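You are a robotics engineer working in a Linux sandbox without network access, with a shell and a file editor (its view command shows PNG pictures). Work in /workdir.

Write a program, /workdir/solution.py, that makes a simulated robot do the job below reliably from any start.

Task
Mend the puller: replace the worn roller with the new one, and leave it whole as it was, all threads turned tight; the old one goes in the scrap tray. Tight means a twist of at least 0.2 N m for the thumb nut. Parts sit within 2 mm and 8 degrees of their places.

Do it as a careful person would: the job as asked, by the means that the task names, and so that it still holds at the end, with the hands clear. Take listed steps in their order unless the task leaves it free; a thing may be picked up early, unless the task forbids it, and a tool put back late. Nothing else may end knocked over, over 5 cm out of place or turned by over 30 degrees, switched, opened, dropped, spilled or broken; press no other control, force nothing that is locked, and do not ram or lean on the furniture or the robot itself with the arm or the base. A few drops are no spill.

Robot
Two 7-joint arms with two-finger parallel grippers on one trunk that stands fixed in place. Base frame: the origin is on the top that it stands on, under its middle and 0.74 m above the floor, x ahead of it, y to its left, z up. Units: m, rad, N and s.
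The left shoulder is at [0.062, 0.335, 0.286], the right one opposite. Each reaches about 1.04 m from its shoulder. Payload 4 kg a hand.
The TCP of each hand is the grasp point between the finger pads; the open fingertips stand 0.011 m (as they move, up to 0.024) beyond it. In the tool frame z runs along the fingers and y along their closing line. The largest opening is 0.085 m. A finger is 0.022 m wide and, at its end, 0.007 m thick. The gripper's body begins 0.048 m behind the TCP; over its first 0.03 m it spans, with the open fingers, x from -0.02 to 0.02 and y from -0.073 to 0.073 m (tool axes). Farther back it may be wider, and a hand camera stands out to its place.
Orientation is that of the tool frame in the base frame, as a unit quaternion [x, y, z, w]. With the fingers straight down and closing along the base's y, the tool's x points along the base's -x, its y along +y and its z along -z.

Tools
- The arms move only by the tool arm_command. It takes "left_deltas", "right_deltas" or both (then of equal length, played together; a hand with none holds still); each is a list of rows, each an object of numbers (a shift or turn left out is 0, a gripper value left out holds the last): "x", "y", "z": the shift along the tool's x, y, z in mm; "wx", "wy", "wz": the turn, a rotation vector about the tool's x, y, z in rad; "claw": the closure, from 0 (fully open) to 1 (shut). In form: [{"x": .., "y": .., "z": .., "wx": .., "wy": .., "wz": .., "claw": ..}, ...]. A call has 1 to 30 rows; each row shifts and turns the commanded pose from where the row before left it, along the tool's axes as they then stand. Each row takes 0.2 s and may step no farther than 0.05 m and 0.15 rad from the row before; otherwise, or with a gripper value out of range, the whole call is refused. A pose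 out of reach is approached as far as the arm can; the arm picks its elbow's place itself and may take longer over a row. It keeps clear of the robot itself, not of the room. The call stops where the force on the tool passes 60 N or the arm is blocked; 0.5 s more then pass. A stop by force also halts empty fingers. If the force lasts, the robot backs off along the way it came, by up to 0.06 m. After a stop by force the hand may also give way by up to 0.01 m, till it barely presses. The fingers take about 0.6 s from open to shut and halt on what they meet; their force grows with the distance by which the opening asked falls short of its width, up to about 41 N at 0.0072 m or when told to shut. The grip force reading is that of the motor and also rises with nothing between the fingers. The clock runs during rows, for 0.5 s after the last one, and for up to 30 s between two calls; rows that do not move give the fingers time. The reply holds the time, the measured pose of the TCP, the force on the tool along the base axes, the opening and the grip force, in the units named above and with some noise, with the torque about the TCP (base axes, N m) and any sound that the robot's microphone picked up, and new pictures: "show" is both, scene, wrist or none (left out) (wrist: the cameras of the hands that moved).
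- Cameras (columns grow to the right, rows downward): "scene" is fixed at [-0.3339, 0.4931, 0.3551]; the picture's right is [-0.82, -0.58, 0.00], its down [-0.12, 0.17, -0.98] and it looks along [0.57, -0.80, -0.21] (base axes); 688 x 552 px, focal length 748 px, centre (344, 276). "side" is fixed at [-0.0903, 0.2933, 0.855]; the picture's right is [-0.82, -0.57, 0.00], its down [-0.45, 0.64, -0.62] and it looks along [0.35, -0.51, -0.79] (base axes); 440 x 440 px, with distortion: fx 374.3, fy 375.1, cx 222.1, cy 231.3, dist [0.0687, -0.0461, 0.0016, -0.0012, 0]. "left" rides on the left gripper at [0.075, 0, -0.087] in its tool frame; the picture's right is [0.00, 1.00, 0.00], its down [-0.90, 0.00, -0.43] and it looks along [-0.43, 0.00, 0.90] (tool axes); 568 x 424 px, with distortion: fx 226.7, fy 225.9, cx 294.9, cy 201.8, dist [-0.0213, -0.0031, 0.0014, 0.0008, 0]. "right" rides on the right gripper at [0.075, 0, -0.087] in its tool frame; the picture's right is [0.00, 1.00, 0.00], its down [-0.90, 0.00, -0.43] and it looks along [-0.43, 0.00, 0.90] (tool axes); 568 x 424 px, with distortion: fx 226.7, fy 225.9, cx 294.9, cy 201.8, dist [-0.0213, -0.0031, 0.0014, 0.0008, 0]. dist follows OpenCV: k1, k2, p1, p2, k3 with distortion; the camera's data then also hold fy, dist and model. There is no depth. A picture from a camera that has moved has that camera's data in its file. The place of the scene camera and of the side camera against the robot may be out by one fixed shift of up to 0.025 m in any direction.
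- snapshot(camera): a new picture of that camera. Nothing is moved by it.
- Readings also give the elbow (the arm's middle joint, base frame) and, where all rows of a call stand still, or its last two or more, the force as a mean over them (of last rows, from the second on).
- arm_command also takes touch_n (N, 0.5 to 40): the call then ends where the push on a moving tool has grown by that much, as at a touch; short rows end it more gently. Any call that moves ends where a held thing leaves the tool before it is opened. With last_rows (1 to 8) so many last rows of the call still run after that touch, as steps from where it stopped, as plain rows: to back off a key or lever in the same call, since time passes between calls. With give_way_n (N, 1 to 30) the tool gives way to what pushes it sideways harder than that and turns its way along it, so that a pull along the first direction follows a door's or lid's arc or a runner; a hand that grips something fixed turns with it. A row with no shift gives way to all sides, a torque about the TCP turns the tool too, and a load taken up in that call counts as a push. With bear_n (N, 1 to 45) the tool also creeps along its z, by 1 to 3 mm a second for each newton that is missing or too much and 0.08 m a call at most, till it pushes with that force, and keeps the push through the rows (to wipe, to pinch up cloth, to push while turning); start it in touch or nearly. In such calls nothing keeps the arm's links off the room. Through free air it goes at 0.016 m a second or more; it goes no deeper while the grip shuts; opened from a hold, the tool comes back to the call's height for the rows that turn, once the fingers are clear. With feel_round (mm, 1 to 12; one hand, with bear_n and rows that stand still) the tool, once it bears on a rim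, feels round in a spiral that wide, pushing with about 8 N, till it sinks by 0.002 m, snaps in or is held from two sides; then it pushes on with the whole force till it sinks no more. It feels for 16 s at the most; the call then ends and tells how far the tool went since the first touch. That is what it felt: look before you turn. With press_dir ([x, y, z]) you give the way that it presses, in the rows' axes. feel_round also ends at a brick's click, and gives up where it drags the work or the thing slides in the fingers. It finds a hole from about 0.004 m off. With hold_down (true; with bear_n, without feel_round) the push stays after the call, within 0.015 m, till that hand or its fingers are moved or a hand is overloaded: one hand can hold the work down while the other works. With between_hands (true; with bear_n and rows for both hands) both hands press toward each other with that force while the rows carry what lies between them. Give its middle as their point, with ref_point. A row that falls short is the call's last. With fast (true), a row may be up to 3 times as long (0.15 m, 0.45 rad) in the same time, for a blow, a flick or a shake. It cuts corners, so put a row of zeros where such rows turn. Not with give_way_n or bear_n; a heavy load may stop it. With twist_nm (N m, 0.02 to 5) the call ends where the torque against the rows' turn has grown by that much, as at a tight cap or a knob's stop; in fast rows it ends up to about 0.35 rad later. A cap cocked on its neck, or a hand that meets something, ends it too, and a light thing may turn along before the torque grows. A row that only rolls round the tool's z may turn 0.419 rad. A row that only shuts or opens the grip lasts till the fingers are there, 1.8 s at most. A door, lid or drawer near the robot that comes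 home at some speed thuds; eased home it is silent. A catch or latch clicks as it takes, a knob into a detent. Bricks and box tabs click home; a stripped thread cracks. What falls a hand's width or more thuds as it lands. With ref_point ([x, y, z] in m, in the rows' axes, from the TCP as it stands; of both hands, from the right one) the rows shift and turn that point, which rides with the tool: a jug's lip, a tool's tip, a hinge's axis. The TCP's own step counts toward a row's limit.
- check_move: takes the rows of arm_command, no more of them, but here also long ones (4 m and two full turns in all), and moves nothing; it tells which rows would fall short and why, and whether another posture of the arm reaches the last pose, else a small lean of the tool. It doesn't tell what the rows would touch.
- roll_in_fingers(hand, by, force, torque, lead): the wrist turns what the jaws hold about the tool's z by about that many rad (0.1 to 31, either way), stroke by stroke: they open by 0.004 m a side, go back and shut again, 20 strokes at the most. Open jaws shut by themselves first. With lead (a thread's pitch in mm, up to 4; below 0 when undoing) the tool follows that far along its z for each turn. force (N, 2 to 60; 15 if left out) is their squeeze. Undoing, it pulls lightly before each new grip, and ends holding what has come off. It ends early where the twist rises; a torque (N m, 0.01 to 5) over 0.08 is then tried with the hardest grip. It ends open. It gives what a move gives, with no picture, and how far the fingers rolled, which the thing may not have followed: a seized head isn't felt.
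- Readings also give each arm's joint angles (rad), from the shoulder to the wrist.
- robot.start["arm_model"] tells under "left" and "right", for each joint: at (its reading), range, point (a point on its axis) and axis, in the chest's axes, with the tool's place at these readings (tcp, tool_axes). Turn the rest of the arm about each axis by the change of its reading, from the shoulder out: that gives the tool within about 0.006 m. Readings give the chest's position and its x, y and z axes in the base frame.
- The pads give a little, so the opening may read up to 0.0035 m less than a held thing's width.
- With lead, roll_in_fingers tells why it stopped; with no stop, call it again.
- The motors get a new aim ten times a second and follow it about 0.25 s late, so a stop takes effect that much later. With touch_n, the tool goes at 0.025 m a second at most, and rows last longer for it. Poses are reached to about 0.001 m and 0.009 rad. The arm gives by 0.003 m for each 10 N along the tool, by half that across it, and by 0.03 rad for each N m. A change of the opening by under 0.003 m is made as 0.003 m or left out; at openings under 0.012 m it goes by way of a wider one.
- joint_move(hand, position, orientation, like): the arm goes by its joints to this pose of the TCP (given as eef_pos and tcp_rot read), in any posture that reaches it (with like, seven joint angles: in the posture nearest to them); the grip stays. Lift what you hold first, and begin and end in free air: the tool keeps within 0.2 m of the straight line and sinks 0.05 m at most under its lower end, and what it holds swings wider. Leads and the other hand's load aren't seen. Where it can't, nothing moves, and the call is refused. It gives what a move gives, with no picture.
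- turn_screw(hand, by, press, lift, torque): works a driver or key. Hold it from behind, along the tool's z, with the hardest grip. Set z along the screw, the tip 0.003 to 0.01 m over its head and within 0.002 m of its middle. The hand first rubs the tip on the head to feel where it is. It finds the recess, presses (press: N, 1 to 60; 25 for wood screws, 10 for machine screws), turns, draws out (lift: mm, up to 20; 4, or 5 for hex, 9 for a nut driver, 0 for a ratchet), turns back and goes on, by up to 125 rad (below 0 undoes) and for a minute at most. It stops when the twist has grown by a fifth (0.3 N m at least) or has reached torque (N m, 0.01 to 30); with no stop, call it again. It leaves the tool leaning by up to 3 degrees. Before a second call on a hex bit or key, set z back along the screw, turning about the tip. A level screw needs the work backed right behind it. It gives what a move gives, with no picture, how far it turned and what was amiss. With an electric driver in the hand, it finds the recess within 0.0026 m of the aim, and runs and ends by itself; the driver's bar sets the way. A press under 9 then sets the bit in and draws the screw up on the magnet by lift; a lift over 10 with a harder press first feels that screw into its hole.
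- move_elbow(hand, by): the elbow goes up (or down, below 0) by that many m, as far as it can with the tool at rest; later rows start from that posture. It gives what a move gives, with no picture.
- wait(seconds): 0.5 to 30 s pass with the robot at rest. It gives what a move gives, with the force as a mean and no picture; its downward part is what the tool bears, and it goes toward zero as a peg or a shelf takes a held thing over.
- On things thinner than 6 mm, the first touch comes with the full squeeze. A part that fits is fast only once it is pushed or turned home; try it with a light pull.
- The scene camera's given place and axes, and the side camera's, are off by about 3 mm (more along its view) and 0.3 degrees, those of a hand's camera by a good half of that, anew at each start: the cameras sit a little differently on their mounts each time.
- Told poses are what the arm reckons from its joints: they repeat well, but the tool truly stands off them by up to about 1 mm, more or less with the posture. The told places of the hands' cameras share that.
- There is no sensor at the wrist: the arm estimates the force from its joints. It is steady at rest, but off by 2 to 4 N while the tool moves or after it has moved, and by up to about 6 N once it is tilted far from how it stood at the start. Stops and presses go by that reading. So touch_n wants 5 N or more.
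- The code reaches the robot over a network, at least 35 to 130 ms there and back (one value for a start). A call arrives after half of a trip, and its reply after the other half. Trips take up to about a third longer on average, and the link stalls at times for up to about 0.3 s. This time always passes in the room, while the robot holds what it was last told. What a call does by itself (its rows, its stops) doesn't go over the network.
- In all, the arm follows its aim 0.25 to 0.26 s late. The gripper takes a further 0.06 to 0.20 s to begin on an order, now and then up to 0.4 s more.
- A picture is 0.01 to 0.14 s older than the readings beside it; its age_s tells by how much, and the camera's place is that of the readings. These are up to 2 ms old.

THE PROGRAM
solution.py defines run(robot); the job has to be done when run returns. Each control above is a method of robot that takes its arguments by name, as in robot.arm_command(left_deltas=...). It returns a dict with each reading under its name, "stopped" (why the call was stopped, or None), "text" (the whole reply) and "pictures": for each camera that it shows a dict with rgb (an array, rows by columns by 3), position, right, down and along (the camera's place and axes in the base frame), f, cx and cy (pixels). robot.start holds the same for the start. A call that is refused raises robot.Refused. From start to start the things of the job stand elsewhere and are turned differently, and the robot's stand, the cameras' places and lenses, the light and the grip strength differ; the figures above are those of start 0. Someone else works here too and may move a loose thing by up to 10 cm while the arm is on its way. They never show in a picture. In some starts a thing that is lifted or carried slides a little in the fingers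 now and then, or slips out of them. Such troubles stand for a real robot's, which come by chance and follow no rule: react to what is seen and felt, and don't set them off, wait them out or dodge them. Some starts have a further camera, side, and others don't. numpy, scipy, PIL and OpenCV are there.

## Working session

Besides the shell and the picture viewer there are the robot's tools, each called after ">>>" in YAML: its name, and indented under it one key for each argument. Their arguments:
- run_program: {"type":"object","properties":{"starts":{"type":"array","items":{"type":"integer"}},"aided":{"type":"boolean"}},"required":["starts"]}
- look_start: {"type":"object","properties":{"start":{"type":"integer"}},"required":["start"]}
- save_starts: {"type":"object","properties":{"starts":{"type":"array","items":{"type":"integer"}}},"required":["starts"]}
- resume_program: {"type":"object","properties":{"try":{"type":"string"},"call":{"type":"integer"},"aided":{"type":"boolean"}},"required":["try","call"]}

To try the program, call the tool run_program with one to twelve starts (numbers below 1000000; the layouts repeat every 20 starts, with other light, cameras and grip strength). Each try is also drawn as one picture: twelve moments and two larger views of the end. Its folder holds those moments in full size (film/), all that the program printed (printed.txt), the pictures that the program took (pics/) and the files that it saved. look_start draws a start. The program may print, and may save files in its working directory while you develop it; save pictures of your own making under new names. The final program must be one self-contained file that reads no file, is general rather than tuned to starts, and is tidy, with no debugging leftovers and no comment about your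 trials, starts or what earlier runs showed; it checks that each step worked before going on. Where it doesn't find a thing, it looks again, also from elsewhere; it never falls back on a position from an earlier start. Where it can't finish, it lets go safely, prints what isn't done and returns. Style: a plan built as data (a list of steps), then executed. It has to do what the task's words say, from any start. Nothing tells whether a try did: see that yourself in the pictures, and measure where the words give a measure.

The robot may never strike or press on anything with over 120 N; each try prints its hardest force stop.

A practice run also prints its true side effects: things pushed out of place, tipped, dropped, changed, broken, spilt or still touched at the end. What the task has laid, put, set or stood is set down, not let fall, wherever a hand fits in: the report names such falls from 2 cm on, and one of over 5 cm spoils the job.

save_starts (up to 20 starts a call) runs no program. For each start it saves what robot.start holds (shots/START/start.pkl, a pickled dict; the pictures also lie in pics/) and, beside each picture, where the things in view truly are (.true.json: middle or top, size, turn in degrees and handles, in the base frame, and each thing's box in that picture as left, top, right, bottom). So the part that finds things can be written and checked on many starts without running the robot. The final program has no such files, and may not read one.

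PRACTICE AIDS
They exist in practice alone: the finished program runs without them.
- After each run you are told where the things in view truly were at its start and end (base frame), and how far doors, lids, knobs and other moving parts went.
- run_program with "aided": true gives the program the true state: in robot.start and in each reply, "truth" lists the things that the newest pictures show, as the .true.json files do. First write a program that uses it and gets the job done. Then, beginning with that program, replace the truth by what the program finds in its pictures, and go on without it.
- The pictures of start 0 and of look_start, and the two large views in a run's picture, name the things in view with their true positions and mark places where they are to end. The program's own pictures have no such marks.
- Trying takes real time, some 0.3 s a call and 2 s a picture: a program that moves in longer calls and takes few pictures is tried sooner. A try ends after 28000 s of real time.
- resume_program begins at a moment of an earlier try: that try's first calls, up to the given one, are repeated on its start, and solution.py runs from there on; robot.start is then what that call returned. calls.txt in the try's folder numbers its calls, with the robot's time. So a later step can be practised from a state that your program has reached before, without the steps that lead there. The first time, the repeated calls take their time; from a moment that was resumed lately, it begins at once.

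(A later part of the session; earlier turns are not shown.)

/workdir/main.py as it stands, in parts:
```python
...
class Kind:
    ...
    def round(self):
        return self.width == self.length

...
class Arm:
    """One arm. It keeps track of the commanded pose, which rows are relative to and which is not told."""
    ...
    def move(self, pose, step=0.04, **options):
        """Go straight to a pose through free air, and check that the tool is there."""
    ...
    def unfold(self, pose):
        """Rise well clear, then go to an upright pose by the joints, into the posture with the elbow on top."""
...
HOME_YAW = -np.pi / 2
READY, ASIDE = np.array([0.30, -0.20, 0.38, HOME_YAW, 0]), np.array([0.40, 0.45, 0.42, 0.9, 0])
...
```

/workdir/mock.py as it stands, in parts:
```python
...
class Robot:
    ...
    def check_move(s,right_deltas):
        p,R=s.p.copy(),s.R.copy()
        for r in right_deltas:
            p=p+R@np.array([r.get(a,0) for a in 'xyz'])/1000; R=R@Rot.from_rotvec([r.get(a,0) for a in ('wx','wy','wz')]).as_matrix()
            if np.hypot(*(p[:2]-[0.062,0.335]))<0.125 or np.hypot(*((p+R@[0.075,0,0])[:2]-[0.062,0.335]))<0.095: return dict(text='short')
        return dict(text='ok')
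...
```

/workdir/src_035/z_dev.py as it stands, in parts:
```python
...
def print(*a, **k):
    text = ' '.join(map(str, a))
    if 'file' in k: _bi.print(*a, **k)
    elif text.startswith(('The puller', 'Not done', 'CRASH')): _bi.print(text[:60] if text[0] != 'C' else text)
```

```bash
cd /workdir && sed -n 1,520p src/d_job.py
```

```text
# ---------------------------------------------------------------- the job

SURVEY_SPOTS = [(0.30, -0.20), (0.24, -0.02), (0.24, 0.17)]
FURTHER_SPOTS = [(0.42, 0.05), (0.44, -0.16), (0.36, -0.36), (0.14, 0.04), (0.14, -0.10)]
SEARCH_STEPS = [(0, 0, 0.22), (0, -0.17, 0.24), (0, 0.17, 0.24), (-0.1, 0, 0.2), (0.1, 0, 0.2)]
SURVEY_HEIGHT, CLEAR_HEIGHT, HOVER = 0.33, 0.14, 0.055
STRAY = 0.35        # how far a lost thing may have got
SLACK = 0.014       # the fingers open this much wider than a part
HOME_YAW = -np.pi / 2
READY, ASIDE = np.array([0.30, -0.20, 0.38, HOME_YAW, 0]), np.array([0.40, 0.45, 0.42, 0.9, 0])
YAWS = HOME_YAW + np.radians(np.arange(-240, 136, 15))
LEANS = np.radians(np.arange(-40, 41, 5))
SLIGHT_LEAN = 0.2   # with no more than this the hand has room to put a part on
TURN_UP = np.radians([45, -35])     # going from one of these leans to the other turns a fallen part up
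NUDGES = [(0, 0), (0.001, 0), (-0.001, 0), (0, 0.001), (0, -0.001)]
TIGHT = 0.25        # N m; more than is asked, as the wrist's reading is rough


@dataclass
class Hold:
    """How a part sits in the hand: its origin and its axes in the tool's frame, and how to set it down."""
    name: str
    origin: np.ndarray
    axes: np.ndarray
    turn: float             # the hand's yaw less the part's heading
    lean: float
    fallen: bool = False
    early: float = 0.0      # how far above the table it was last stopped

    @property
    def hull(self):
        return self.origin + KINDS[self.name].hull @ self.axes.T

    def place(self, pose, floor=0.0):
        middle = pose[:3] + tool_axes(pose) @ self.hull.mean(0)
        top = np.array([*middle[:2], floor + KINDS[self.name].height])
        return Place(top, pose[3] - self.turn, LYING if self.fallen else 0.0)

    def poses(self, spots, floor, yaws, leans):
        """The poses that stand the part on floor with its middle over spots."""
        poses = np.stack(np.broadcast_arrays(spots[..., 0], spots[..., 1], floor, yaws, leans), -1).astype(float)
        hull = self.hull @ tool_axes(poses).swapaxes(-1, -2)
        poses[..., :2] -= hull[..., :2].mean(-2)
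        poses[..., 2] -= hull[..., 2].min(-1)
        return poses


class Job:
    def __init__(self, robot):
        self.arm, self.idle_arm = Arm(robot, "right"), Arm(robot, "left")
        self.bench = Bench(self.arm.shoulder, self.idle_arm.shoulder)
        self.places = self.bench.places
        self.mount = np.zeros(6)
        self.hold = None
        self.seated, self.parked = set(), set()
        self.reserved = {}
        self.blocked = []
        self.tried, self.failed = [], []    # the poses chosen in this attempt at a step, and in those before it

    # ---- the steps of the plan

    def make_room(self):
        """Put the left hand aside and unfold the right arm."""
        self.idle_arm.unfold(ASIDE)
        self.arm.unfold(READY)

    def balance_colours(self):
        """Scale the camera's colours so that the table shows the same grey in any light."""
        for spot in SURVEY_SPOTS + FURTHER_SPOTS:
            self.arm.move(np.array([*spot, SURVEY_HEIGHT, HOME_YAW, 0]))
            view = self.arm.view(self.mount)
            _, _, table = view.calm_grey(cast=0.5)
            if table.mean() > 0.1:
                self.arm.gains = TABLE_GREY / np.median(view.rgb[table], axis=0)
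                return
        raise Trouble("the table does not show")

    def survey(self):
        """Look over the table from above: find the puller, the new roller, the tray and the bare places."""
        views, found = [], {}
        wanted = {"gear cover": 0.075, "new roller": NEW_ROLLER.height, "scrap tray": TRAY.height}
        for number, spot in enumerate(SURVEY_SPOTS + FURTHER_SPOTS, 1):
            self.arm.move(np.array([*spot, SURVEY_HEIGHT, HOME_YAW, 0]))
            views.append(self.arm.view(self.mount))
            self.bench.bare |= views[-1].bare_table(self.bench.points)
            if number < len(SURVEY_SPOTS):
                continue
            area = self.bench.enclosed()
            for (name, top), view in product(wanted.items(), views):
                seen = match(view, KINDS[name], np.array([0.27, -0.05, top]), 0.38,
                             lambda points: self.bench.at(area, points), headings_of(KINDS[name], 0.002), 0.002)
                found[name] = max(found.get(name, seen), seen, key=lambda result: result[0])
            views = []
            if min(score for score, _ in found.values()) > 0.4:
                break
        else:
            raise Trouble("not seen: " + ", ".join(name for name, (score, _) in found.items() if score <= 0.4))
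        self.places.update({name: place for name, (_, place) in found.items()})
        cover = self.places["gear cover"]
        self.bench.puller = Place(cover.top * [1, 1, 0], cover.heading)

    def measure_puller(self):
        """Look at the puller with the hand turned three ways, which gives its place and the camera's mount."""
        bench, views, sightings = self.bench, [], []
        for turn, along, height in ((0, 0, 0.19), (0, -0.04, 0.125), (-1, 0, 0.125), (-2, 0.04, 0.125), (0, 0, 0.125)):
            pose = np.array([*bench.on_puller(0, along, height), self.puller_yaw() + turn * np.pi / 2, 0])
            if not views:
                self.arm.move(pose + UP * (SURVEY_HEIGHT - height))
            self.arm.move(pose)
            views.append(self.arm.view(self.mount))
            headings = bench.puller.heading + np.radians(np.arange(-6, 6.1, 1.5))
            score, place = match(views[-1], COVER, bench.on_puller(0, 0, 0.075), 0.02, anywhere, headings, 0.001)
            sightings += [(*place.top[:2], place.heading)] if score > 0.3 else []
        if len(sightings) < 3:
            raise Trouble("the gear cover does not show from near")
        edges, start = whole_puller_edges(), np.mean(sightings, axis=0)

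        def scene(numbers):
            return [(view.mounted(numbers[3:]), placed(edges, [*numbers[:2], 0], turned(numbers[2]))) for view in views]

        fits = [fit(scene, [*start + [0, 0, flip], *np.zeros(6)], [0.01, 0.01, 0.05] + [0.002] * 3 + [0.003] * 3,
                    (7, 5, 3, 2, 1.5, 1.5)) for flip in (0, np.pi)]
        numbers, share = max(fits, key=lambda result: result[1])
        if share < 0.6:
            raise Trouble("the puller does not look as it should")
        bench.puller, self.mount = Place(np.array([*numbers[:2], 0]), numbers[2]), numbers[3:]
        self.seated = set(PARTS) - {"new roller"}
        self.places.update({name: self.seat(name) for name in self.seated})
        bench.map_strangers()

    def reserve_room(self, name):
        """Keep a place on the table free for a large part, before the small ones take up the room."""
        top = np.array([0, 0, fingertip(KINDS[name].width) - KINDS[name].depth])
        turn = self.puller_yaw() - self.bench.puller.heading
        hold = Hold(name, top, tool_axes([0, 0, 0, turn, 0]).T, turn, 0.0)
        self.reserved[name] = KINDS[name].block(hold.place(self.first_open(self.parking_poses(hold))), 0.004)

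    def unscrew(self, name):
        """Turn a thumb nut off its thread, half a turn at a stroke, till a light pull lifts it."""
        if name not in self.seated:
            return
        arm, place = self.arm, self.places[name]
        self.reach_round(name, self.puller_yaw() - 0.75 * np.pi)
        for _ in range(30):
            rise = min(THREAD_PITCH / 2, self.resting_place(name).top[2] - place.top[2])
            arm.roll(np.pi, opening=0, after=rise)
            self.check_grip(name)
            place.top[2] += rise
            if rise < THREAD_PITCH / 2 and self.nut_is_free():
                self.take_hold(name)
                return
            arm.roll(-np.pi, opening=NUT.width + 0.01)
        raise Trouble(f"the {name} does not come off")

    def take_off(self, name):
        """Stand a part on the table."""
        if name not in self.parked:
            self.fetch(name)
            self.set_aside()

    def scrap(self, name):
        """Set a part down in the middle of the scrap tray. One that lies in there out of reach may stay."""
        if not self.hold:
            self.look_for("scrap tray")
            try:
                self.grasp(name)
            except NoRoom:
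                if self.in_tray(name):
                    return
                raise
        self.lift()
        for _ in range(4):
            tray = self.places["scrap tray"]
            yaws, leans = np.array(list(product(YAWS, LEANS))).T
            poses = self.hold.poses(tray.top, TRAY_FLOOR, yaws, leans)
            pose = self.first_open(self.ranked(poses, hand_balls(KINDS[name].width + SLACK)))
            self.travel(pose + UP * 0.09)
            if not self.locate(self.arm.view(self.mount), "scrap tray"):
                self.search("scrap tray")
            if np.linalg.norm(self.places["scrap tray"].top - tray.top) < 0.006:
                break
        else:
            raise Trouble("the scrap tray does not stay put")
        self.travel(pose + UP * 0.03)
        self.set_down(pose, self.hold.place(pose, TRAY_FLOOR))

    def put_on(self, name):
        """Thread a part onto its shaft or studs and lower it onto its seat."""
        arm, kind, seat = self.arm, KINDS[name], self.resting_place(name)
        if self.hold:
            self.set_aside()
        self.fetch(name)
        entry = SHAFT_TOP if PARTS[name][1] in (WHEEL_SHAFT, ROLLER_SHAFT) else STUD_TOP
        for nudge in NUDGES:
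            self.travel(self.over_seat(seat, entry + 0.008))
            self.check_hold()
            shift = np.array([*nudge, 0, 0, 0])
            self.carry(self.over_seat(seat, entry + 0.003) + shift, 0.004)
            arm.push(self.over_seat(seat, entry - 0.005) + shift, 0.002)
            self.check_grip(name)
            if arm.tcp[2] - arm.pose[2] < 0.0025:
                break
            arm.push(self.over_seat(seat, entry + 0.008) + shift, 0.004)
        else:
            raise Trouble(f"the {name} does not go on")
        pose = self.over_seat(seat, seat.top[2] - kind.height)
        if not kind.round:
            pose[:2] = self.middle_of_play()
        for _ in range(4):
            early = self.lower(pose)
            if early < 0.0025 or (early < 0.007 and early - self.slip(axis=2)[0] < 0.0025):
                break
            arm.feel_round()
        else:
            raise Trouble(f"the {name} does not go down to its seat")
        self.let_go(name, seat)
        self.seated.add(name)

    def screw_tight(self, name):
        """Run a thumb nut down its thread, half a turn at a stroke, and tighten it."""
        if name not in self.seated:
            self.put_on(name)
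        arm, place, seat = self.arm, self.places[name], self.seat(name)
        self.reach_round(name, self.puller_yaw() + 0.25 * np.pi)
        engaged = place.top[2] < self.resting_place(name).top[2]
        for _ in range(30):
            start, to_go = arm.pose.copy(), place.top[2] - seat.top[2]
            press, fall, nearly = 0 if engaged else 0.002, min(THREAD_PITCH / 2, to_go), to_go < THREAD_PITCH
            resisted = arm.roll(-np.pi, opening=0, before=-press, after=press - fall, twist_nm=0.3 if nearly else 1)
            self.check_grip(name)
            engaged = engaged or not self.nut_is_free()
            place.top[2] -= fall * engaged
            if nearly and (resisted or to_go == fall) and self.tighten(start):
                self.let_go(name, seat)
                return
            arm.roll(start[3] - arm.pose[3], opening=NUT.width + 0.01)
            if resisted or nearly or not engaged:
                arm.move(start - UP * fall * engaged)
        raise Trouble(f"the {name} does not get tight")

    def check_work(self):
        """See that the worn roller is still in the tray and that the puller looks whole."""
        self.look_for("scrap tray")
        self.look_for("worn roller")
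        if not self.in_tray("worn roller"):
            self.scrap("worn roller")
        view, edges = self.look_at(self.bench.on_puller(0, 0, STUD_TOP), 0.055), whole_puller_edges()
        _, share = fit(lambda shift: [(view, placed(edges, self.bench.puller.top + shift, self.bench.puller.axes))],
                       np.zeros(3), [0.001] * 3)
        if share < 0.55:
            raise Trouble("the puller does not look whole")

    def withdraw(self):
        self.travel(np.array([*SURVEY_SPOTS[1], SURVEY_HEIGHT, HOME_YAW, 0]))

    # ---- when a step fails

    def back_off(self):
        """Get the hand clear of the work."""
        arm = self.arm
        self.tried, self.failed = [], self.failed + self.tried
        if not self.still_holds():
            arm.fingers(arm.opening + 0.01)
        if arm.pose[2] < CLEAR_HEIGHT:
            arm.push(arm.pose + UP * (CLEAR_HEIGHT - arm.pose[2]), 0.012)
        self.still_holds()

    def still_holds(self):
        if self.hold and not self.grips(self.hold.name):
            self.lose(self.hold.name)
        return bool(self.hold)

    def lose(self, name):
        """Count a part as fallen somewhere below the hand; a fallen part is searched for before it is taken."""
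        self.hold, self.places[name] = None, Place(self.arm.tcp * [1, 1, 0], tilt=LYING)
        self.seated.discard(name)
        self.parked.discard(name)

    def make_way(self, name, trouble):
        """Get at a part that is out of sight or reach: take off what is over the puller's base, or slide it clear."""
        over = [other for other in PARTS if other in self.seated and "roller" not in other]
        if over and (isinstance(trouble, NotSeen) or self.bench.floor(self.places[name].top, [name]) == BASE_TOP):
            trouble.detour = [("reserve_room", other) for other in over if not KINDS[other].round]
            trouble.detour += [("take_off", other) for other in [*over, name]]
            trouble.detour += [("put_on", other) for other in reversed(over) if "new roller" in self.seated]
        elif isinstance(trouble, NoRoom) and not (name == "worn roller" and self.in_tray(name)):
            self.draw_clear(name)

    def give_up(self):
        """Put down what is in the hand, on the table or else right where it is, and leave the table."""
        for move in (self.set_aside, self.lower_and_open, self.withdraw):
            try:
                if self.hold or (move == self.withdraw and self.bench.gap is not None):
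                    move()
            except Trouble as trouble:
                print(f"While letting go: {trouble}")

    def lower_and_open(self):
        self.arm.push(self.arm.pose - UP * self.foot_height(), 0.004, touch_n=8)
        self.hold = None
        self.back_off()

    # ---- the puller

    def seat(self, name):
        _, along, top = PARTS[name]
        return Place(self.bench.on_puller(0, along, top), self.bench.puller.heading)

    def resting_place(self, name):
        """Where a part comes to rest on the puller: on its seat, or for a nut on the start of the thread."""
        place = self.seat(name)
        place.top[2] += THREAD_LENGTH * (KINDS[name] is NUT)
        return place

    def puller_yaw(self):
        """The yaw at which the fingers close across the puller."""
        return HOME_YAW + wrapped(2 * self.bench.puller.heading) / 2

    def wrong_way(self, name, turn):
        """Whether the wrist would have to turn right round to put on a plate that it holds at that turn."""
        return (np.cos(self.bench.puller.heading + turn - self.puller_yaw()) < 0) & (not KINDS[name].round)

    def over_seat(self, seat, floor):
        """The pose that has the held part over its seat with its foot at the height of floor."""
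        yaw = self.puller_yaw()
        if not KINDS[self.hold.name].round:
            yaw = handy(seat.heading + self.hold.turn)
        return self.hold.poses(seat.top, floor, yaw, self.hold.lean)

    def middle_of_play(self):
        """Feel how far a plate shifts each way on the thin ends of the studs, and go to the middle of that."""
        arm, pose = self.arm, self.arm.pose.copy()
        for axis in (0, 1):
            ends = []
            for shift in (0.002, -0.002):
                arm.push(pose + shift * np.eye(5)[axis], 0.002)
                ends.append(arm.tcp[axis])
            pose[axis] = np.mean(ends)
        arm.push(pose, 0.002)
        return pose[:2]

    def nut_is_free(self):
        """Pull lightly at the nut in the fingers: it follows only if it is off its thread."""
        arm, pose, height = self.arm, self.arm.pose.copy(), self.arm.tcp[2]
        arm.push(pose + UP * 0.0035, 0.002)
        followed = arm.tcp[2] - height
        arm.push(pose, 0.002)
        return followed > 0.0022

    def tighten(self, start):
        """Grip the nut anew and turn on slowly till the fingers slip. Tells whether the twist showed it tight."""
        arm = self.arm
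        arm.roll(start[3] - arm.pose[3], opening=NUT.width + 0.01)
        arm.move(start)
        twists = []
        for number in range(13):
            arm.roll(-0.08, opening=0 if number == 4 else None, rate=0.05)
            twists.append(arm.twist)
        arm.roll(-0.5, rate=0.05)
        free, gripped = np.mean(twists[1:4]), np.array(twists[4:-1])
        return (gripped[1:] + gripped[:-1]).max() / 2 - free > TIGHT

    # ---- finding things

    def locate(self, view, name):
        """Measure a thing near where it is thought to be. Tells whether it is there."""
        kind, place = KINDS[name], self.places[name]
        headings = [0.0] if kind.round else place.heading + np.radians(np.arange(-9, 9.1, 1.5))
        # Straight edges still match when a thing is shifted along them, so such a thing is sought more widely.
        score, seen = match(view, kind, place.top, 0.012 if kind.round else kind.radius, anywhere, headings, 0.001)
        if score < 0.35 or np.linalg.norm(seen.top - place.top) > 0.018:
            return False

        def scene(numbers):
            return [(view, placed(kind.edges, [*numbers[:2], place.top[2]], turned(numbers[2])))]

        doubt = [0.003, 0.003, 0 if kind.round else 0.05]
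        (x, y, heading), share = fit(scene, [*seen.top[:2], seen.heading], doubt, blur=kind.blur)
        if kind.edges is PLATE_EDGES and end_for_end(view, Place(np.array([x, y, place.top[2]]), heading)):
            (x, y, heading), share = fit(scene, [x, y, heading + np.pi], doubt, blur=kind.blur)
        if share < 0.3:
            return False
        self.places[name] = Place(np.array([x, y, place.top[2]]), heading)
        return True

    def hiding(self, spot, poses):
        """How much something stands between a spot and the camera at each pose, from 0 (not at all) to 1.5."""
        eyes = poses[..., :3] + tool_axes(poses) @ CAMERA_PLACE
        return 60 * (0.015 - self.bench.clearance(np.linspace(spot, eyes, 9)[2:]).min(0)).clip(0, 0.025)

    def look_at(self, spot, distance, yaws=YAWS):
        """A view of a spot from above, with the fingertips and all else beside the line of sight."""
        further, yaws, leans = np.array(list(product((0, 0.035, 0.07), yaws, LEANS))).T
        poses = np.stack(np.broadcast_arrays(*spot, yaws, leans), -1)
        axes = tool_axes(poses)
        poses[:, :3] -= 0.025 * axes[..., 0] + (distance + further[:, None]) * axes[..., 2]
        costs = 5 * further + self.hiding(spot, poses)
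        self.travel(self.first_open(self.ranked(poses, self.balls() + [0, 0, 0, 0.008], costs=costs, rise=0), rise=0))
        return self.arm.view(self.mount)

    def look_for(self, name):
        if self.places[name].tilt or not self.locate(self.look_at(self.places[name].top, 0.11), name):
            self.search(name)

    def in_tray(self, name):
        return self.bench.beside(np.array([TRAY.block(self.places["scrap tray"])]), self.places[name].top)[0] < -0.01

    def search(self, name):
        """Look for a thing that is not where it was: there, round about, and then all over the table."""
        if name in PARTS and self.fell_onto_seat(name):
            return
        last, examined = self.places[name].top * [1, 1, 0], []
        for x, y, height in [*last + SEARCH_STEPS, *((*spot, SURVEY_HEIGHT) for spot in SURVEY_SPOTS + FURTHER_SPOTS)]:
            spot = np.array([x, y, 0])
            try:
                points = self.sightings(self.look_at(spot, height), name, spot, 0.25)[:3]
                for point in sorted(points, key=lambda point: np.linalg.norm((point.top - last)[:2]) > 0.015):
                    if all(np.linalg.norm(point.top - other.top) > 0.015 for other in examined):
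                        examined.append(point)
                        if self.examine(name, point):
                            return
            except Trouble:
                self.back_off()
        raise NotSeen(f"the {name} is nowhere to be seen")

    def fell_onto_seat(self, name):
        """Feel whether a part that was lost over its seat has fallen onto it."""
        lost, seat = self.places[name], self.resting_place(name)
        if np.linalg.norm((lost.top - seat.top)[:2]) > 0.02:
            return False
        self.places[name] = seat
        try:
            self.reach_round(name, self.puller_yaw())
            self.arm.fingers(0)
            self.check_grip(name)
            self.seated.add(name)
        except Trouble:
            self.places[name] = lost
        self.back_off()
        return name in self.seated

    def sightings(self, view, name, around, span):
        """The places in a view that look like a thing and are not taken by another, best first.

        Flat and pale things are sought upright, by their edges; round ones by their colour, however they lie.
        """
        kind, bench, found = KINDS[name], self.bench, []
        others = {other: place for other, place in self.places.items() if other != name}
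        rivals = [other for other in others
                  if KINDS[other].tint == kind.tint or KINDS[other].round and other not in self.seated]
        taken = np.array(bench.robot + [KINDS[other].block(others[other]) for other in rivals if KINDS[other].round])

        def allowed(points):
            in_sight = bench.from_strangers(np.linspace(points, view.eye, 6)[:4]).min(0) > 0
            near = np.linalg.norm(points - self.places[name].top, axis=-1) < STRAY
            return in_sight & near & (bench.beside(taken, points).min(-1) > 0)

        def floor(points):
            return bench.floor(points, [name])

        if not kind.round or kind.tint == PALE:
            step, top = 0.0012 if kind.round else 0.002, around * [1, 1, 0] + [0, 0, kind.height]
            score, place = match(view, kind, top, span, allowed, headings_of(kind, step), step, floor)
            found += [place] if score > (0.55 if kind.round else 0.5) else []
        if kind.round:
            hidden = [others[other].top + KINDS[other].hull * 1.15 for other in rivals]
            found += [Place(point, tilt=LYING) for point in patches(view, kind, around, span, allowed, floor, hidden)
                      if kind.tint != PALE or floor(point) == BASE_TOP]
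        return found

    def examine(self, name, sighting):
        """Look closely at a sighting of a thing, from two sides if it may have tumbled. Tells whether it is there."""
        kind, lost = KINDS[name], self.places[name]
        if not sighting.tilt:
            view = self.look_at(sighting.top, 0.11)
            self.places[name] = sighting
            if self.locate(view, name):
                return True
            self.places[name] = lost
            return False
        views = [self.look_at(sighting.top, 0.07)]
        for seen in self.sightings(views[0], name, sighting.top, 0.025)[:1]:
            views.append(self.look_at(seen.top, 0.07, YAWS[np.cos(YAWS - self.arm.pose[3]) < 0.3]))
            self.places[name] = posture(views, kind, seen.top, lambda spot: self.bench.floor(spot, [name])) or lost
        return self.places[name] is not lost

    # ---- getting about

    def balls(self):
        """The hand as it is now, with what it holds."""
        balls = hand_balls(self.arm.opening)
        if self.hold:
            balls = np.vstack([balls, np.pad(self.hold.hull, ((0, 0), (0, 1)))])
        return balls

    def way_to(self, pose):
        """A free way to a pose: level and as low as may be, straight or else by way of an open spot.

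        Where all ways are narrow it is the widest one, and where all are blocked None.
        """
        start, balls, widest, width = self.arm.pose, self.balls(), None, 0.005
        if np.linalg.norm((pose - start) * [1, 1, 0, 0.1, 0.3]) < 0.006:
            return [pose]
        hub, room_now = self.bench.on_puller(0.035, 0, 0)[:2], self.bench.room(start[None], balls)
        heights = np.arange(min(start[2], pose[2]), 0.36, 0.01)
        heights = sorted([start[2], pose[2], *heights], key=lambda z: abs(z - start[2]) + abs(z - pose[2]) - z / 99)
        for height, spot in [*product(heights, (None, hub)), *product(heights[::4], SURVEY_SPOTS)]:
            between = [] if spot is None else [[*spot, height, *end[3:]] for end in (start, pose)]
            corners = np.array([start, *between, pose])
            corners[:, 2] = height
            poses = np.concatenate([np.linspace(a, b, int(np.linalg.norm((b - a) * [1, 1, 0, 0.1, 0.3]) / 0.008) + 2)
                                    for a, b in zip(corners, corners[1:])])
            if self.arm.reaches(poses[1:]).all():
                room = self.bench.room(poses, balls)
                wanted = np.clip(min(room[0], room[-1]) - 0.001, 0.004 + 0.008 * (height < 0.12), 0.012)
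                gaining = room > room_now - 0.001 + 0.002 * np.arange(len(room))
                if ((room > wanted) | gaining & (height >= 0.12)).all():
                    return [*corners, pose]
                if height >= 0.12 and room.min() > width:
```

```bash
cd /workdir && sed -n 520,1000p src/d_job.py
```

```text
                if height >= 0.12 and room.min() > width:
                    widest, width = [*corners, pose], room.min()
        return widest

    def travel(self, pose):
        way = self.way_to(pose)
        if way is None:
            raise NoRoom("there is no free way for the hand")
        for waypoint in way:
            if abs(waypoint - self.arm.pose).max() > 0.0003:
                self.carry(waypoint)

    def untwist(self):
        """Bring the empty arm back to its usual posture if it has left it; failing that, it goes on as it is."""
        if self.arm.twisted:
            try:
                self.travel(READY)
                self.arm.unfold(READY)
            except Trouble:
                self.back_off()

    def carry(self, pose, step=0.04):
        self.arm.move(pose, step)
        if self.hold:
            self.check_grip(self.hold.name)

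    def ranked(self, poses, balls, without=(), costs=0.0, rise=HOVER):
        """Those poses that are in reach and leave room for the hand: roomy, upright and untried ones first."""
        costs = costs + 0.05 * abs(poses[:, 3] - HOME_YAW) + abs(poses[:, 4]) + 0.3 * (poses[:, 4] != 0)
        costs = costs + 0.25 * sum(alike(poses, pose) for pose in self.failed)
        reached = self.arm.reaches(poses) & self.arm.reaches(poses + UP * rise)
        poses, costs = poses[reached], costs[reached]
        room = self.bench.room(poses, balls, without) if len(poses) else costs
        order = np.argsort(costs + 40 * (0.010 - room).clip(0) + 200 * (0.004 - room).clip(0))
        return poses[order[room[order] > 0]]

    def first_open(self, poses, rise=HOVER):
        """The first of poses that the arm can get over and go down to."""
        for _ in range(15):
            if not len(poses):
                break
            way = self.way_to(poses[0] + UP * rise)
            if way is not None and self.arm.can_follow(way + [poses[0]]):
                self.tried.append(poses[0])
                return poses[0]
            poses = poses[~alike(poses, poses[0])]
        raise NoRoom("there is no room for the hand")

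    # ---- taking and putting

    def grasps(self, name, yaws, leans, shares=1.0):
        """The poses that have the fingers round a part where it is, down to at most shares of its height."""
        kind, place = KINDS[name], self.places[name]
        depth = kind.tall(place.tilt) - 0.0015 - FINGER_WIDTH / 2 * abs(np.sin(leans))
        depth = np.minimum(depth, np.minimum(shares * kind.tall(place.tilt), 0.028 if place.tilt else kind.depth))
        poses = np.stack(np.broadcast_arrays(*place.top[:2], place.top[2] - depth / 2, yaws, leans), -1).astype(float)
        ahead = depth / 2 / np.cos(leans) - fingertip(kind.width)
        poses[..., :3] += tool_axes(poses)[..., 2] * np.asarray(ahead)[..., None]
        return poses

    def turning_grasp(self, name, yaw, leans):
        """The pose round a fallen part at the first lean whose fingertips just clear the floor at both leans."""
        kind, place, tool = KINDS[name], self.places[name], tool_axes([0, 0, 0, yaw, leans[0]])
        hull = (kind.origin(place) + kind.hull @ place.axes.T) @ tool
        ups = np.column_stack([np.sin(leans), -np.cos(leans)])
        x, z = np.linalg.solve(ups, (hull[:, ::2] @ ups.T).min(0) + 0.0015 + FINGER_WIDTH / 2 * abs(ups[:, 0]))
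        return np.array([*tool @ [x, hull[:, 1].mean(), z - fingertip(kind.width)], yaw, leans[0]])

    def reach_round(self, name, yaw):
        """Bring the open fingers round a part that is on the puller."""
        pose = self.grasps(name, yaw, 0.0)
        self.untwist()
        self.arm.fingers(KINDS[name].width + SLACK)
        self.travel(pose + UP * (0.105 + fingertip(KINDS[name].width) - pose[2]))
        self.descend(pose)

    def descend(self, pose):
        self.arm.move(pose, 0.01, touch_n=10)

    def fetch(self, name):
        """Have a part upright in a nearly upright hand, clear of the table and the puller."""
        for _ in range(6):
            if not self.hold:
                self.grasp(name)
            self.lift()
            if abs(self.hold.lean) < SLIGHT_LEAN and not self.hold.fallen:
                return
            self.set_aside()
        raise Trouble(f"the {name} cannot be taken upright")

    def grasp(self, name):
        """Find a part and shut the fingers on it. Where that fails, make it easier for the next attempt."""
        try:
            if self.places[name].tilt:
                self.search(name)
            self.untwist()
            if name in self.seated and KINDS[name] is NUT:
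                self.unscrew(name)
                return
            if name in self.seated:
                self.reach_round(name, self.puller_yaw())
            elif self.places[name].tilt:
                self.reach_round_fallen(name)
            else:
                self.reach_round_loose(name)
        except (NotSeen, NoRoom) as trouble:
            if name not in self.seated:
                self.make_way(name, trouble)
            raise
        self.arm.fingers(0)
        self.check_grip(name)
        self.take_hold(name)

    def draw_clear(self, name):
        """Put the shut fingers on top of a part that has no room round it, and slide it to where it has more."""
        arm, bench, kind, place = self.arm, self.bench, KINDS[name], self.places[name]
        outline, blocks = kind.origin(place) + kind.hull @ place.axes.T, bench.blocks([name])
        underneath = (bench.beside(blocks, place.top) < 0) & (blocks[:, 6] < outline[:, 2].min() + 0.002)
        blocks = blocks[~underneath]
        poses = np.array([[*place.top[:2], place.top[2] + fingertip(0), yaw, 0] for yaw in YAWS])
        arm.fingers(0)
        pose = self.first_open(self.ranked(poses, hand_balls(0), [name]))

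        def margin(shift):
            points, way = outline + shift[:3], np.linspace(pose, pose + shift, 6)
            if not arm.reaches(way).all() or bench.room(way, hand_balls(0), [name]).min() < 0:
                return -np.inf
            return min(0.035, bench.beside(blocks, points).min(), bench.at(bench.gap, points).min())

        shifts = [way * np.array([np.cos(angle), np.sin(angle), 0, 0, 0])
                  for angle, way in product(np.arange(16) * np.pi / 8, (0.025, 0.05))]
        shift = max(shifts, key=lambda shift: margin(shift) + margin(shift / 2))
        if margin(shift) > -np.inf:
            self.travel(pose + UP * HOVER)
            if arm.push(pose - UP * 0.004, 0.004, touch_n=6) and not arm.push(arm.pose - UP * 0.003):
                arm.push(arm.pose + shift, 0.004, touch_n=20)
            self.lose(name)

    def lift(self):
        foot = self.foot_height()
        clear = STUD_TOP + 0.013 if foot > BASE_TOP / 2 else 0.03 if self.hold.fallen else 0.015
        if foot < clear:
            self.carry(self.arm.pose + UP * (clear - foot), 0.01)

    def reach_round_fallen(self, name):
        """Bring the open fingers round a fallen part: leaning so as to turn it up, or else just to move it."""
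        kind, place = KINDS[name], self.places[name]
        yaws = YAWS if abs(np.sin(place.tilt)) < 0.4 else place.heading + np.pi * np.arange(-4, 3)
        turning = [self.turning_grasp(name, yaw, TURN_UP[::way]) for yaw, way in product(yaws, (1, -1))
                   if place.tilt == UPSIDE_DOWN or place.tilt == LYING
                   and (not kind.hub or way * np.cos(yaw - place.heading) > 0)]
        if abs(np.sin(place.tilt)) > 0.9:
            yaws = np.r_[yaws, yaws + np.pi / 2]
        yaws, leans, shares = np.array(list(product(yaws, LEANS[abs(LEANS) < 0.55], (1, 0.65)))).T
        poses = np.vstack([*turning, self.grasps(name, yaws, leans, shares)])
        costs = np.r_[np.zeros(len(turning)), 4 - 2 * shares]
        self.arm.fingers(kind.width + SLACK)
        pose = self.first_open(self.ranked(poses, hand_balls(kind.width + SLACK), [name], costs))
        self.travel(pose + UP * HOVER)
        self.descend(pose)

    def reach_round_loose(self, name):
        """Bring the open fingers round a part that stands loose, watching it on the way down."""
        arm, kind = self.arm, KINDS[name]
        arm.fingers(kind.width + SLACK)
        for _ in range(5):
            place, just_over = self.places[name], UP * (kind.depth + 0.008)
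            across = place.heading + np.pi * np.arange(-3.5, 3)
            poses = self.grasps(name, *np.array(list(product(YAWS if kind.round else across, LEANS))).T)
            costs = 0.2 * self.hiding(place.top, poses + just_over)
            costs += 3 * self.wrong_way(name, poses[:, 3] - place.heading)
            pose = self.first_open(self.ranked(poses, hand_balls(kind.width + SLACK), [name], costs))
            self.travel(pose + UP * HOVER)
            if self.stays_put(name):
                turn = 0 if kind.round else wrapped(2 * (self.places[name].heading - place.heading)) / 2
                pose = self.grasps(name, pose[3] + turn, pose[4])
                arm.move(pose + just_over)
                if self.hiding(place.top, arm.pose) or self.stays_put(name):
                    self.descend(pose)
                    return
        raise Trouble(f"the {name} does not stay put")

    def stays_put(self, name):
        """Measure a part anew. Tells whether it is still just where it was."""
        before = self.places[name]
        if not self.locate(self.arm.view(self.mount), name):
            self.lose(name)
            raise Trouble(f"the {name} is not where it was")
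        turn = 0 if KINDS[name].round else wrapped(2 * (self.places[name].heading - before.heading)) / 2
        return np.linalg.norm(self.places[name].top - before.top) < 0.003 and abs(turn) < 0.05

    def foot_height(self):
        return (self.arm.pose[:3] + self.hold.hull @ self.arm.axes.T)[:, 2].min()

    def take_hold(self, name):
        arm, kind, place = self.arm, KINDS[name], self.places.pop(name)
        yaw, lean = arm.pose[3], arm.pose[4] if abs(arm.pose[4]) > 0.03 else 0.0
        axes = tool_axes([0, 0, 0, yaw, lean]).T @ place.axes
        origin = (kind.origin(place) - arm.tcp) @ arm.axes
        origin[1] = axes[1, 2] * kind.height / 2
        if place.tilt and abs(lean) > 0.56:
            lean = TURN_UP.sum() - lean
        self.hold = Hold(name, origin, axes, yaw - place.heading, lean, bool(place.tilt))
        self.seated.discard(name)
        self.parked.discard(name)

    def grips(self, name):
        """Whether the opening fits the part; one that lies on its side may be held by its ends."""
        kind, fallen = KINDS[name], self.hold.fallen if self.hold else self.places[name].tilt
        return any(abs(self.arm.opening - size) < 0.004 for size in (kind.width, kind.height if fallen else -1))

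    def check_grip(self, name):
        if not self.grips(name):
            self.lose(name)
            raise Trouble(f"the {name} is not between the fingers")

    def slip(self, axis):
        """See how far the held part has slid along an axis of the tool, how far it has tipped, and how surely."""
        hold, kind, view = self.hold, KINDS[self.hold.name], self.arm.view(self.mount)
        edges = kind.edges_from((CAMERA_PLACE - hold.origin) @ hold.axes) if kind.smooth else kind.edges

        def scene(numbers):
            axes = Rotation.from_rotvec([0, *numbers[3:]]).as_matrix() @ hold.axes
            return [(view, placed(placed(edges, hold.origin + numbers[:3], axes), view.tcp, view.tool))]

        step = 0.003 * np.eye(5)[axis]
        doubt = np.maximum(step, [0.0005, 0.0005, 0, 0, 0] if kind.round else [0.0005, 0.0005, 0.0005, 0.05, 0.01])
        fits = [fit(scene, count * step, doubt, (5, 3, 2, 1.5), kind.blur) for count in range(4)]
        numbers, share = max(fits, key=lambda result: result[1])
        return numbers[axis], numbers[3], share

    def check_hold(self):
        """See that the part still sits in the fingers as it was taken."""
        slide, tip, share = self.slip(axis=0)
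        if abs(slide) > 0.0015 or abs(tip) > 0.035 or share < 0.25:
            raise Trouble(f"the {self.hold.name} has slid in the fingers")

    def parking_poses(self, hold):
        """The poses that stand a held part on a bare place with room round it, the best ones first."""
        kind, bench = KINDS[hold.name], self.bench
        spots = bench.points[::3, ::3][bench.bare[::3, ::3] & (bench.gap[::3, ::3] > 0.04)]
        spots = spots[(np.linalg.norm(spots[:, :2] - self.arm.shoulder[:2], axis=1) < 0.67) & (spots[:, 0] > 0)]
        taken = [*bench.blocks(), *self.blocked, *(block for name, block in self.reserved.items() if name != hold.name)]
        if "new roller" in self.places:
            taken.append(NEW_ROLLER.block(self.places["new roller"], 0.012))
        clearance = np.minimum(bench.beside(np.array(taken), bench.points).min(-1), bench.gap + 0.008)
        choices = []
        for yaw in HOME_YAW + np.radians([0, -45, -90, 45] if kind.round else np.arange(-150, 91, 15)):
            outline = spots[:, None] + kind.hull[kind.hull[:, 2] == 0] @ turned(yaw - hold.turn).T
            margin = bench.at(clearance, outline).min(-1)
            free = (margin > 0.009) & (bench.at(bench.bare, outline).mean(-1) > 0.7)
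            costs = np.linalg.norm(spots - bench.on_puller(0.035, 0, 0), axis=1) + 2 * (margin < 0.018)
            choices.append(np.column_stack([hold.poses(spots[free], 0, yaw, hold.lean), costs[free]]))
        choices, balls = np.concatenate(choices), hand_balls(kind.width + SLACK)
        poses, costs = np.hsplit(choices[self.arm.reaches(choices[:, :5] * [1, 1, 1, 1, 0])], [5])
        handy_later = [self.arm.reaches(grasps) & (bench.room(grasps, balls) > 0.005)
                       for grasps in self.next_grasps(hold, poses)]
        return self.ranked(poses, balls, costs=costs[:, 0] + 3 * ~np.any(handy_later, axis=0))

    def next_grasps(self, hold, poses):
        """The grasps that are wanted next, once poses have set a part down: to turn it up, or to put it on."""
        x, y, z, yaws, _ = poses.T
        if hold.fallen:
            ways = [(0.025, yaws - hold.turn + flip, lean) for flip, lean in zip((0, np.pi), TURN_UP)]
        else:
            ways = [(z, yaws + np.pi * self.wrong_way(hold.name, hold.turn), 0)]
        return [np.stack(np.broadcast_arrays(x, y, z, handy(yaws), lean), -1) for z, yaws, lean in ways]

    def set_aside(self):
        """Stand the held part on the table."""
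        pose = self.first_open(self.parking_poses(self.hold), rise=0.035)
        self.travel(pose + UP * 0.035)
        self.reserved.pop(self.hold.name, None)
        self.set_down(pose, self.hold.place(pose))

    def lower(self, pose):
        """Lower the held part till it touches. Tells how far the hand is left above the pose."""
        self.arm.push(pose - UP * 0.001, 0.004, touch_n=10)
        self.check_grip(self.hold.name)
        return self.arm.tcp[2] - pose[2]

    def set_down(self, pose, place):
        """Lower the held part till it stands, let go of it and see that it is in its place.

        A part that is stopped early meets something, unless it is stopped just as early in another place.
        """
        hold, early = self.hold, self.lower(pose)
        if early > 0.006 and abs(early - hold.early) > 0.003:
            hold.early = early
            self.blocked.append(KINDS[hold.name].block(place))
            raise Trouble(f"something is in the way of the {hold.name}")
        self.let_go(hold.name, place)
        if hold.fallen:
            return
        if not self.locate(self.arm.view(self.mount), hold.name):
            self.lose(hold.name)
            raise Trouble(f"the {hold.name} does not stand where it was put")
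        self.parked.add(hold.name)

    def let_go(self, name, place):
        self.hold, self.places[name] = None, place
        self.arm.fingers(KINDS[name].width + SLACK)
        self.arm.rise(HOVER)


def handy(yaw):
    """The same yaw within the turn that the wrist can make."""
    return YAWS.mean() + wrapped(yaw - YAWS.mean())


def alike(poses, pose):
    return np.linalg.norm((poses - pose) * [1, 1, 0.3, 0.06, 0.2], axis=1) < 0.025


def anywhere(points):
    return True


def headings_of(kind, step):
    """The headings to try in a search with pixels of that size."""
    return [0.0] if kind.round else np.arange(-np.pi / 2, np.pi / 2, 2 * step / kind.radius)


def run(robot):
    job, steps, failures, all_failures = Job(robot), list(PLAN), 0, 0
    while steps and failures < ATTEMPTS and all_failures < ALL_ATTEMPTS:
        action, *things = steps[0]
        try:
            getattr(job, action)(*things)
            steps, failures, job.tried, job.failed = steps[1:], 0, [], []
        except Trouble as trouble:
            print(f"{action}: {trouble}")
            steps, failures, all_failures = [*trouble.detour, *steps], failures + 1, all_failures + 1
            job.back_off()
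    if steps:
        job.give_up()
        print("Not done:", "; ".join(" ".join(step) for step in steps))
    else:
        print("The puller is mended and the worn roller is in the scrap tray.")
```

```bash
cd /workdir && cat runs/035_start324/printed.txt | head -60; wc -l runs/035_start324/calls.txt; cat build.py; cat ed.py
```

```text
take_off: stopped in row 6 (right hand): the held thing left the tool; the commanded pose is now the measured one
take_off: the right thumb nut cannot be taken upright
take_off: stopped in row 1 (right hand): the held thing left the tool; the commanded pose is now the measured one
unscrew: the arm fell short
unscrew: the arm fell short
unscrew: the arm fell short
unscrew: the arm fell short
unscrew: the arm fell short
unscrew: the arm fell short
unscrew: the arm fell short
unscrew: the arm fell short
unscrew: the arm fell short
unscrew: the arm fell short
unscrew: the arm fell short
unscrew: the arm fell short
unscrew: the arm fell short
unscrew: the arm fell short
unscrew: the arm fell short
unscrew: the arm fell short
unscrew: the arm fell short
unscrew: the arm fell short
Not done: unscrew left thumb nut; take_off left thumb nut; take_off gear cover; take_off right spacer; take_off left spacer; take_off small gear; take_off large gear; take_off bearing plate; scrap worn roller; put_on new roller; put_on bearing plate; put_on large gear; put_on small gear; put_on left spacer; put_on right spacer; put_on gear cover; put_on left thumb nut; put_on right thumb nut; screw_tight left thumb nut; screw_tight right thumb nut; check_work; withdraw
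463 runs/035_start324/calls.txt
import sys,glob
main=''.join(open(f).read() for f in sorted(glob.glob('/workdir/src/[a-y]_*.py')))
open('/workdir/main.py','w').write(main)
args=[a for a in sys.argv[1:] if not a.endswith('.py')]; extra=''.join(open(a).read() for a in sys.argv[1:] if a.endswith('.py'))
if args[0]=='final': open('/workdir/solution.py','w').write(main)
else:
    rep=None if len(args)<2 else (f'/workdir/runs/{args[1]}/log.pkl',int(args[2]))
    open('/workdir/solution.py','w').write(main+f'\nREPLAY={rep!r}\n'+open('/workdir/src/z_dev.py').read()+'\n'+extra)
def sub(f,a,b):
    f='/workdir/src/'+f; s=open(f).read(); assert s.count(a)==1,(f,a,s.count(a)); open(f,'w').write(s.replace(a,b))
def between(f,a,b,new):
    f='/workdir/src/'+f; s=open(f).read(); assert s.count(a)==1,(f,a,s.count(a)); i=s.index(a); j=s.index(b,i+1); open(f,'w').write(s[:i]+new+s[j:])
A,B,C,D,Z='a_shapes.py','b_vision.py','c_arm.py','d_job.py','z_dev.py'
```

```bash
cd /workdir && sed -n 270,375p runs/035_start324/calls.txt | awk '{printf "%s:%s:%s  ", $1,$2,$4} END{print ""}'; ls runs/035_start324; cat > exp/diag324.py <<'EOF'

def run(robot):
    arm = Arm(robot, "right")
    def show(tag):
        r = arm.reply
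        print(tag, np.round(arm.pose, 3), 'joints', r['right_joint angles'], 'elbow', r['right_elbow'], 'twisted', arm.twisted, 'stopped', r['stopped'])
    show('start')
    print(robot.start['text'][:900])
    print({k: v for k, v in robot.start['arm_model']['right'].items() if k in ('range',)})
    rows, _, _ = arm.rows([READY], step=0.12, turn=0.5)
    print(robot.check_move(right_deltas=rows)['text'][:900])
    try:
        arm.unfold(READY)
    except Trouble as t:
        print('trouble', t)
    show('unfolded')
EOF
cat main.py exp/diag324.py > solution.py; md5sum main.py final_035.py
```

```text
270:483.9:arm_command  271:484.6:arm_command  272:487.1:arm_command  273:488.5:arm_command  274:489.6:arm_command  275:489.7:check_move  276:491.1:arm_command  277:491.8:arm_command  278:492.6:arm_command  279:492.8:check_move  280:494.2:arm_command  281:494.9:arm_command  282:495.0:check_move  283:497.6:arm_command  284:498.3:arm_command  285:506.3:arm_command  286:508.8:arm_command  287:509.6:arm_command  288:510.5:arm_command  289:511.5:arm_command  290:511.5:check_move  291:511.6:check_move  292:514.5:arm_command  293:517.6:arm_command  294:520.7:arm_command  295:521.9:arm_command  296:523.8:arm_command  297:524.4:check_move  298:525.2:arm_command  299:529.1:arm_command  300:529.7:arm_command  301:530.8:arm_command  302:532.5:arm_command  303:532.7:check_move  304:533.6:arm_command  305:534.5:arm_command  306:535.3:arm_command  307:535.5:check_move  308:537.0:arm_command  309:538.5:arm_command  310:539.2:arm_command  311:539.3:check_move  312:541.8:arm_command  313:542.6:arm_command  314:550.2:arm_command  315:552.7:arm_command  316:553.5:arm_command  317:554.9:arm_command  318:555.8:arm_command  319:555.9:check_move  320:557.6:arm_command  321:560.1:arm_command  322:560.8:arm_command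  323:561.7:arm_command  324:562.5:arm_command  325:563.9:arm_command  326:565.0:arm_command  327:565.9:arm_command  328:566.5:check_move  329:567.4:arm_command  330:569.3:arm_command  331:570.0:arm_command  332:572.6:arm_command  333:574.1:arm_command  334:575.3:arm_command  335:576.0:arm_command  336:578.2:arm_command  337:579.5:arm_command  338:580.2:arm_command  339:581.4:arm_command  340:582.4:arm_command  341:584.9:arm_command  342:585.9:arm_command  343:588.6:arm_command  344:589.5:arm_command  345:590.2:arm_command  346:591.2:arm_command  347:592.3:arm_command  348:594.9:arm_command  349:595.8:arm_command  350:598.4:arm_command  351:599.1:arm_command  352:599.8:arm_command  353:601.0:arm_command  354:602.2:arm_command  355:604.7:arm_command  356:605.8:arm_command  357:608.4:arm_command  358:609.1:arm_command  359:609.9:arm_command  360:610.9:arm_command  361:611.8:arm_command  362:614.4:arm_command  363:615.4:arm_command  364:618.1:arm_command  365:618.8:arm_command  366:619.5:arm_command  367:620.5:arm_command  368:621.5:arm_command  369:624.0:arm_command  370:625.0:arm_command  371:627.6:arm_command  372:628.5:arm_command  373:629.2:arm_command  374:630.2:arm_command  375:631.1:arm_command  
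calls.txt
film
film.png
pics
printed.txt
solution.py
b8ce60a608519b7e16f4b1dc0e529962  main.py
b8ce60a608519b7e16f4b1dc0e529962  final_035.py
```

>>> resume_program:
  try: "035_start324"
  call: 336

```text
start 324: the program ran to its end; ended at 576 s after 3 calls; force stops 0; side effects: none; picture: runs/036_start324/film.png
truly, at the start (base frame, m): roller middle [0.205, -0.077, 0.015], turned 161.0 degrees; knurled wheel middle [0.24, 0.058, 0.029], turned -90.0 degrees; bearing plate middle [0.24, 0.075, 0.049], turned -90.0 degrees; large gear middle [0.24, 0.09, 0.058], turned -90.0 degrees; gear cover middle [0.24, 0.075, 0.071], turned -90.0 degrees; thumb nut middle [0.24, 0.135, 0.082], turned -90.0 degrees; thumb nut middle [0.24, 0.015, 0.082], turned -90.0 degrees; worn roller middle [0.24, 0.09, 0.029], turned -90.0 degrees; scrap top [0.337, -0.182, 0.004], turned -87.0 degrees; elastic puller leaflet middle [0.518, -0.076, 0.133], turned -86.0 degrees; scrap tray middle [0.337, -0.182, 0.014], turned -87.0 degrees; tension unit leaflet middle [0.529, 0.535, 0.133], turned -90.0 degrees
truly, at the end (base frame, m): roller middle [0.205, -0.077, 0.015], turned 161.0 degrees; knurled wheel middle [0.24, 0.058, 0.029], turned -90.0 degrees; bearing plate middle [0.24, 0.075, 0.049], turned -90.0 degrees; large gear middle [0.24, 0.09, 0.058], turned -90.0 degrees; gear cover middle [0.24, 0.075, 0.071], turned -90.0 degrees; thumb nut middle [0.24, 0.135, 0.082], turned -90.0 degrees; thumb nut middle [0.323, -0.049, 0.008], turned -108.0 degrees; worn roller middle [0.24, 0.09, 0.029], turned -90.0 degrees; scrap top [0.337, -0.182, 0.004], turned -87.0 degrees; tension unit leaflet middle [0.529, 0.535, 0.133], turned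 -90.0 degrees; elastic puller leaflet middle [0.518, -0.076, 0.133], turned -86.0 degrees; scrap tray middle [0.337, -0.182, 0.014], turned -87.0 degrees
start [ 2.950e-01 -8.200e-02  3.760e-01 -1.571e+00 -1.000e-03] joints [1.976, 0.545, 1.901, 1.597, 2.625, -1.714, -1.677] elbow [-0.0149, -0.1191, 0.6432] twisted True stopped None
t: 574.8
left_eef_pos: [0.4001, 0.4501, 0.42]
left_tcp_rot: [-0.434, 0.901, 0.001, 0.002]
left_force: [-1.1, 0.7, -0.1]
left_moment: [0.07, 0.06, 0.16]
left_opening: 0.0852
left_grasp_force: 0.1
left_joint angles: [-0.349, 0.112, -0.01, 1.379, 0.003, 1.649, 2.585]
left_elbow: [0.102, 0.3511, 0.7042]
right_eef_pos: [0.2947, -0.0815, 0.3755]
right_tcp_rot: [0.707, 0.707, 0.0, 0.001]
right_force: [0.0, 0.1, -1.3]
right_moment: [-0.03, 0.11, -0.12]
right_opening: 0.04
right_grasp_force: 0.1
right_joint angles: [1.976, 0.545, 1.901, 1.597, 2.625, -1.714, -1.677]
right_elbow: [-0.0149, -0.1191, 0.6432]
right joints allow a turn about the tool's z of: [1.745, -5.236]
chest position: [0.0001, -0.0, 0.2859]
chest axes: [[1.0, 0.0, 0.0], [0.0, 1.0, 0.0], [0.0, 0.0, 1.0]]
{'range': [[-3.05433, 3.05433], [-2.19911, 2.19911], [-3.05433, 3.05433], [0.03491, 2.53073], [-3.05433, 3.05433], [-2.04204, 2.04204], [-3.05433, 3.05433]]}
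every row is in reach
trouble joint_move was refused: it found no way there; nothing moved
unfolded [ 2.950e-01 -8.200e-02  4.200e-01 -1.571e+00 -1.000e-03] joints [1.957, 0.503, 1.899, 1.452, 2.653, -1.833, -1.721] elbow [-0.005, -0.1321, 0.6518] twisted True stopped None
```

```bash
cd /workdir && cat > exp/diag324.py <<'EOF'

def run(robot):
    arm = Arm(robot, "right")
    def show(tag):
        r = arm.reply
        print(tag, np.round(arm.pose, 3), 'joints', r['right_joint angles'], 'elbow', r['right_elbow'], 'twisted', arm.twisted, 'stopped', r['stopped'])
    show('start')
    try:
        arm.move(READY)
    except Trouble as t:
        print('trouble', t, arm.reply['text'][-400:])
    show('ready')
    try:
        arm.move(READY)
    except Trouble as t:
        print('trouble', t)
    show('ready2')
    for pose in (READY, np.array([0.40, -0.33, 0.42, HOME_YAW, 0]), np.array([0.45, -0.2, 0.42, HOME_YAW, 0]), np.array([0.35, -0.45, 0.42, HOME_YAW, 0])):
        try:
            arm.unfold(pose)
            show('unfolded')
            break
        except Trouble as t:
            print('trouble', pose, t)
EOF
cat main.py exp/diag324.py > solution.py
```

```text
(no output)
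```

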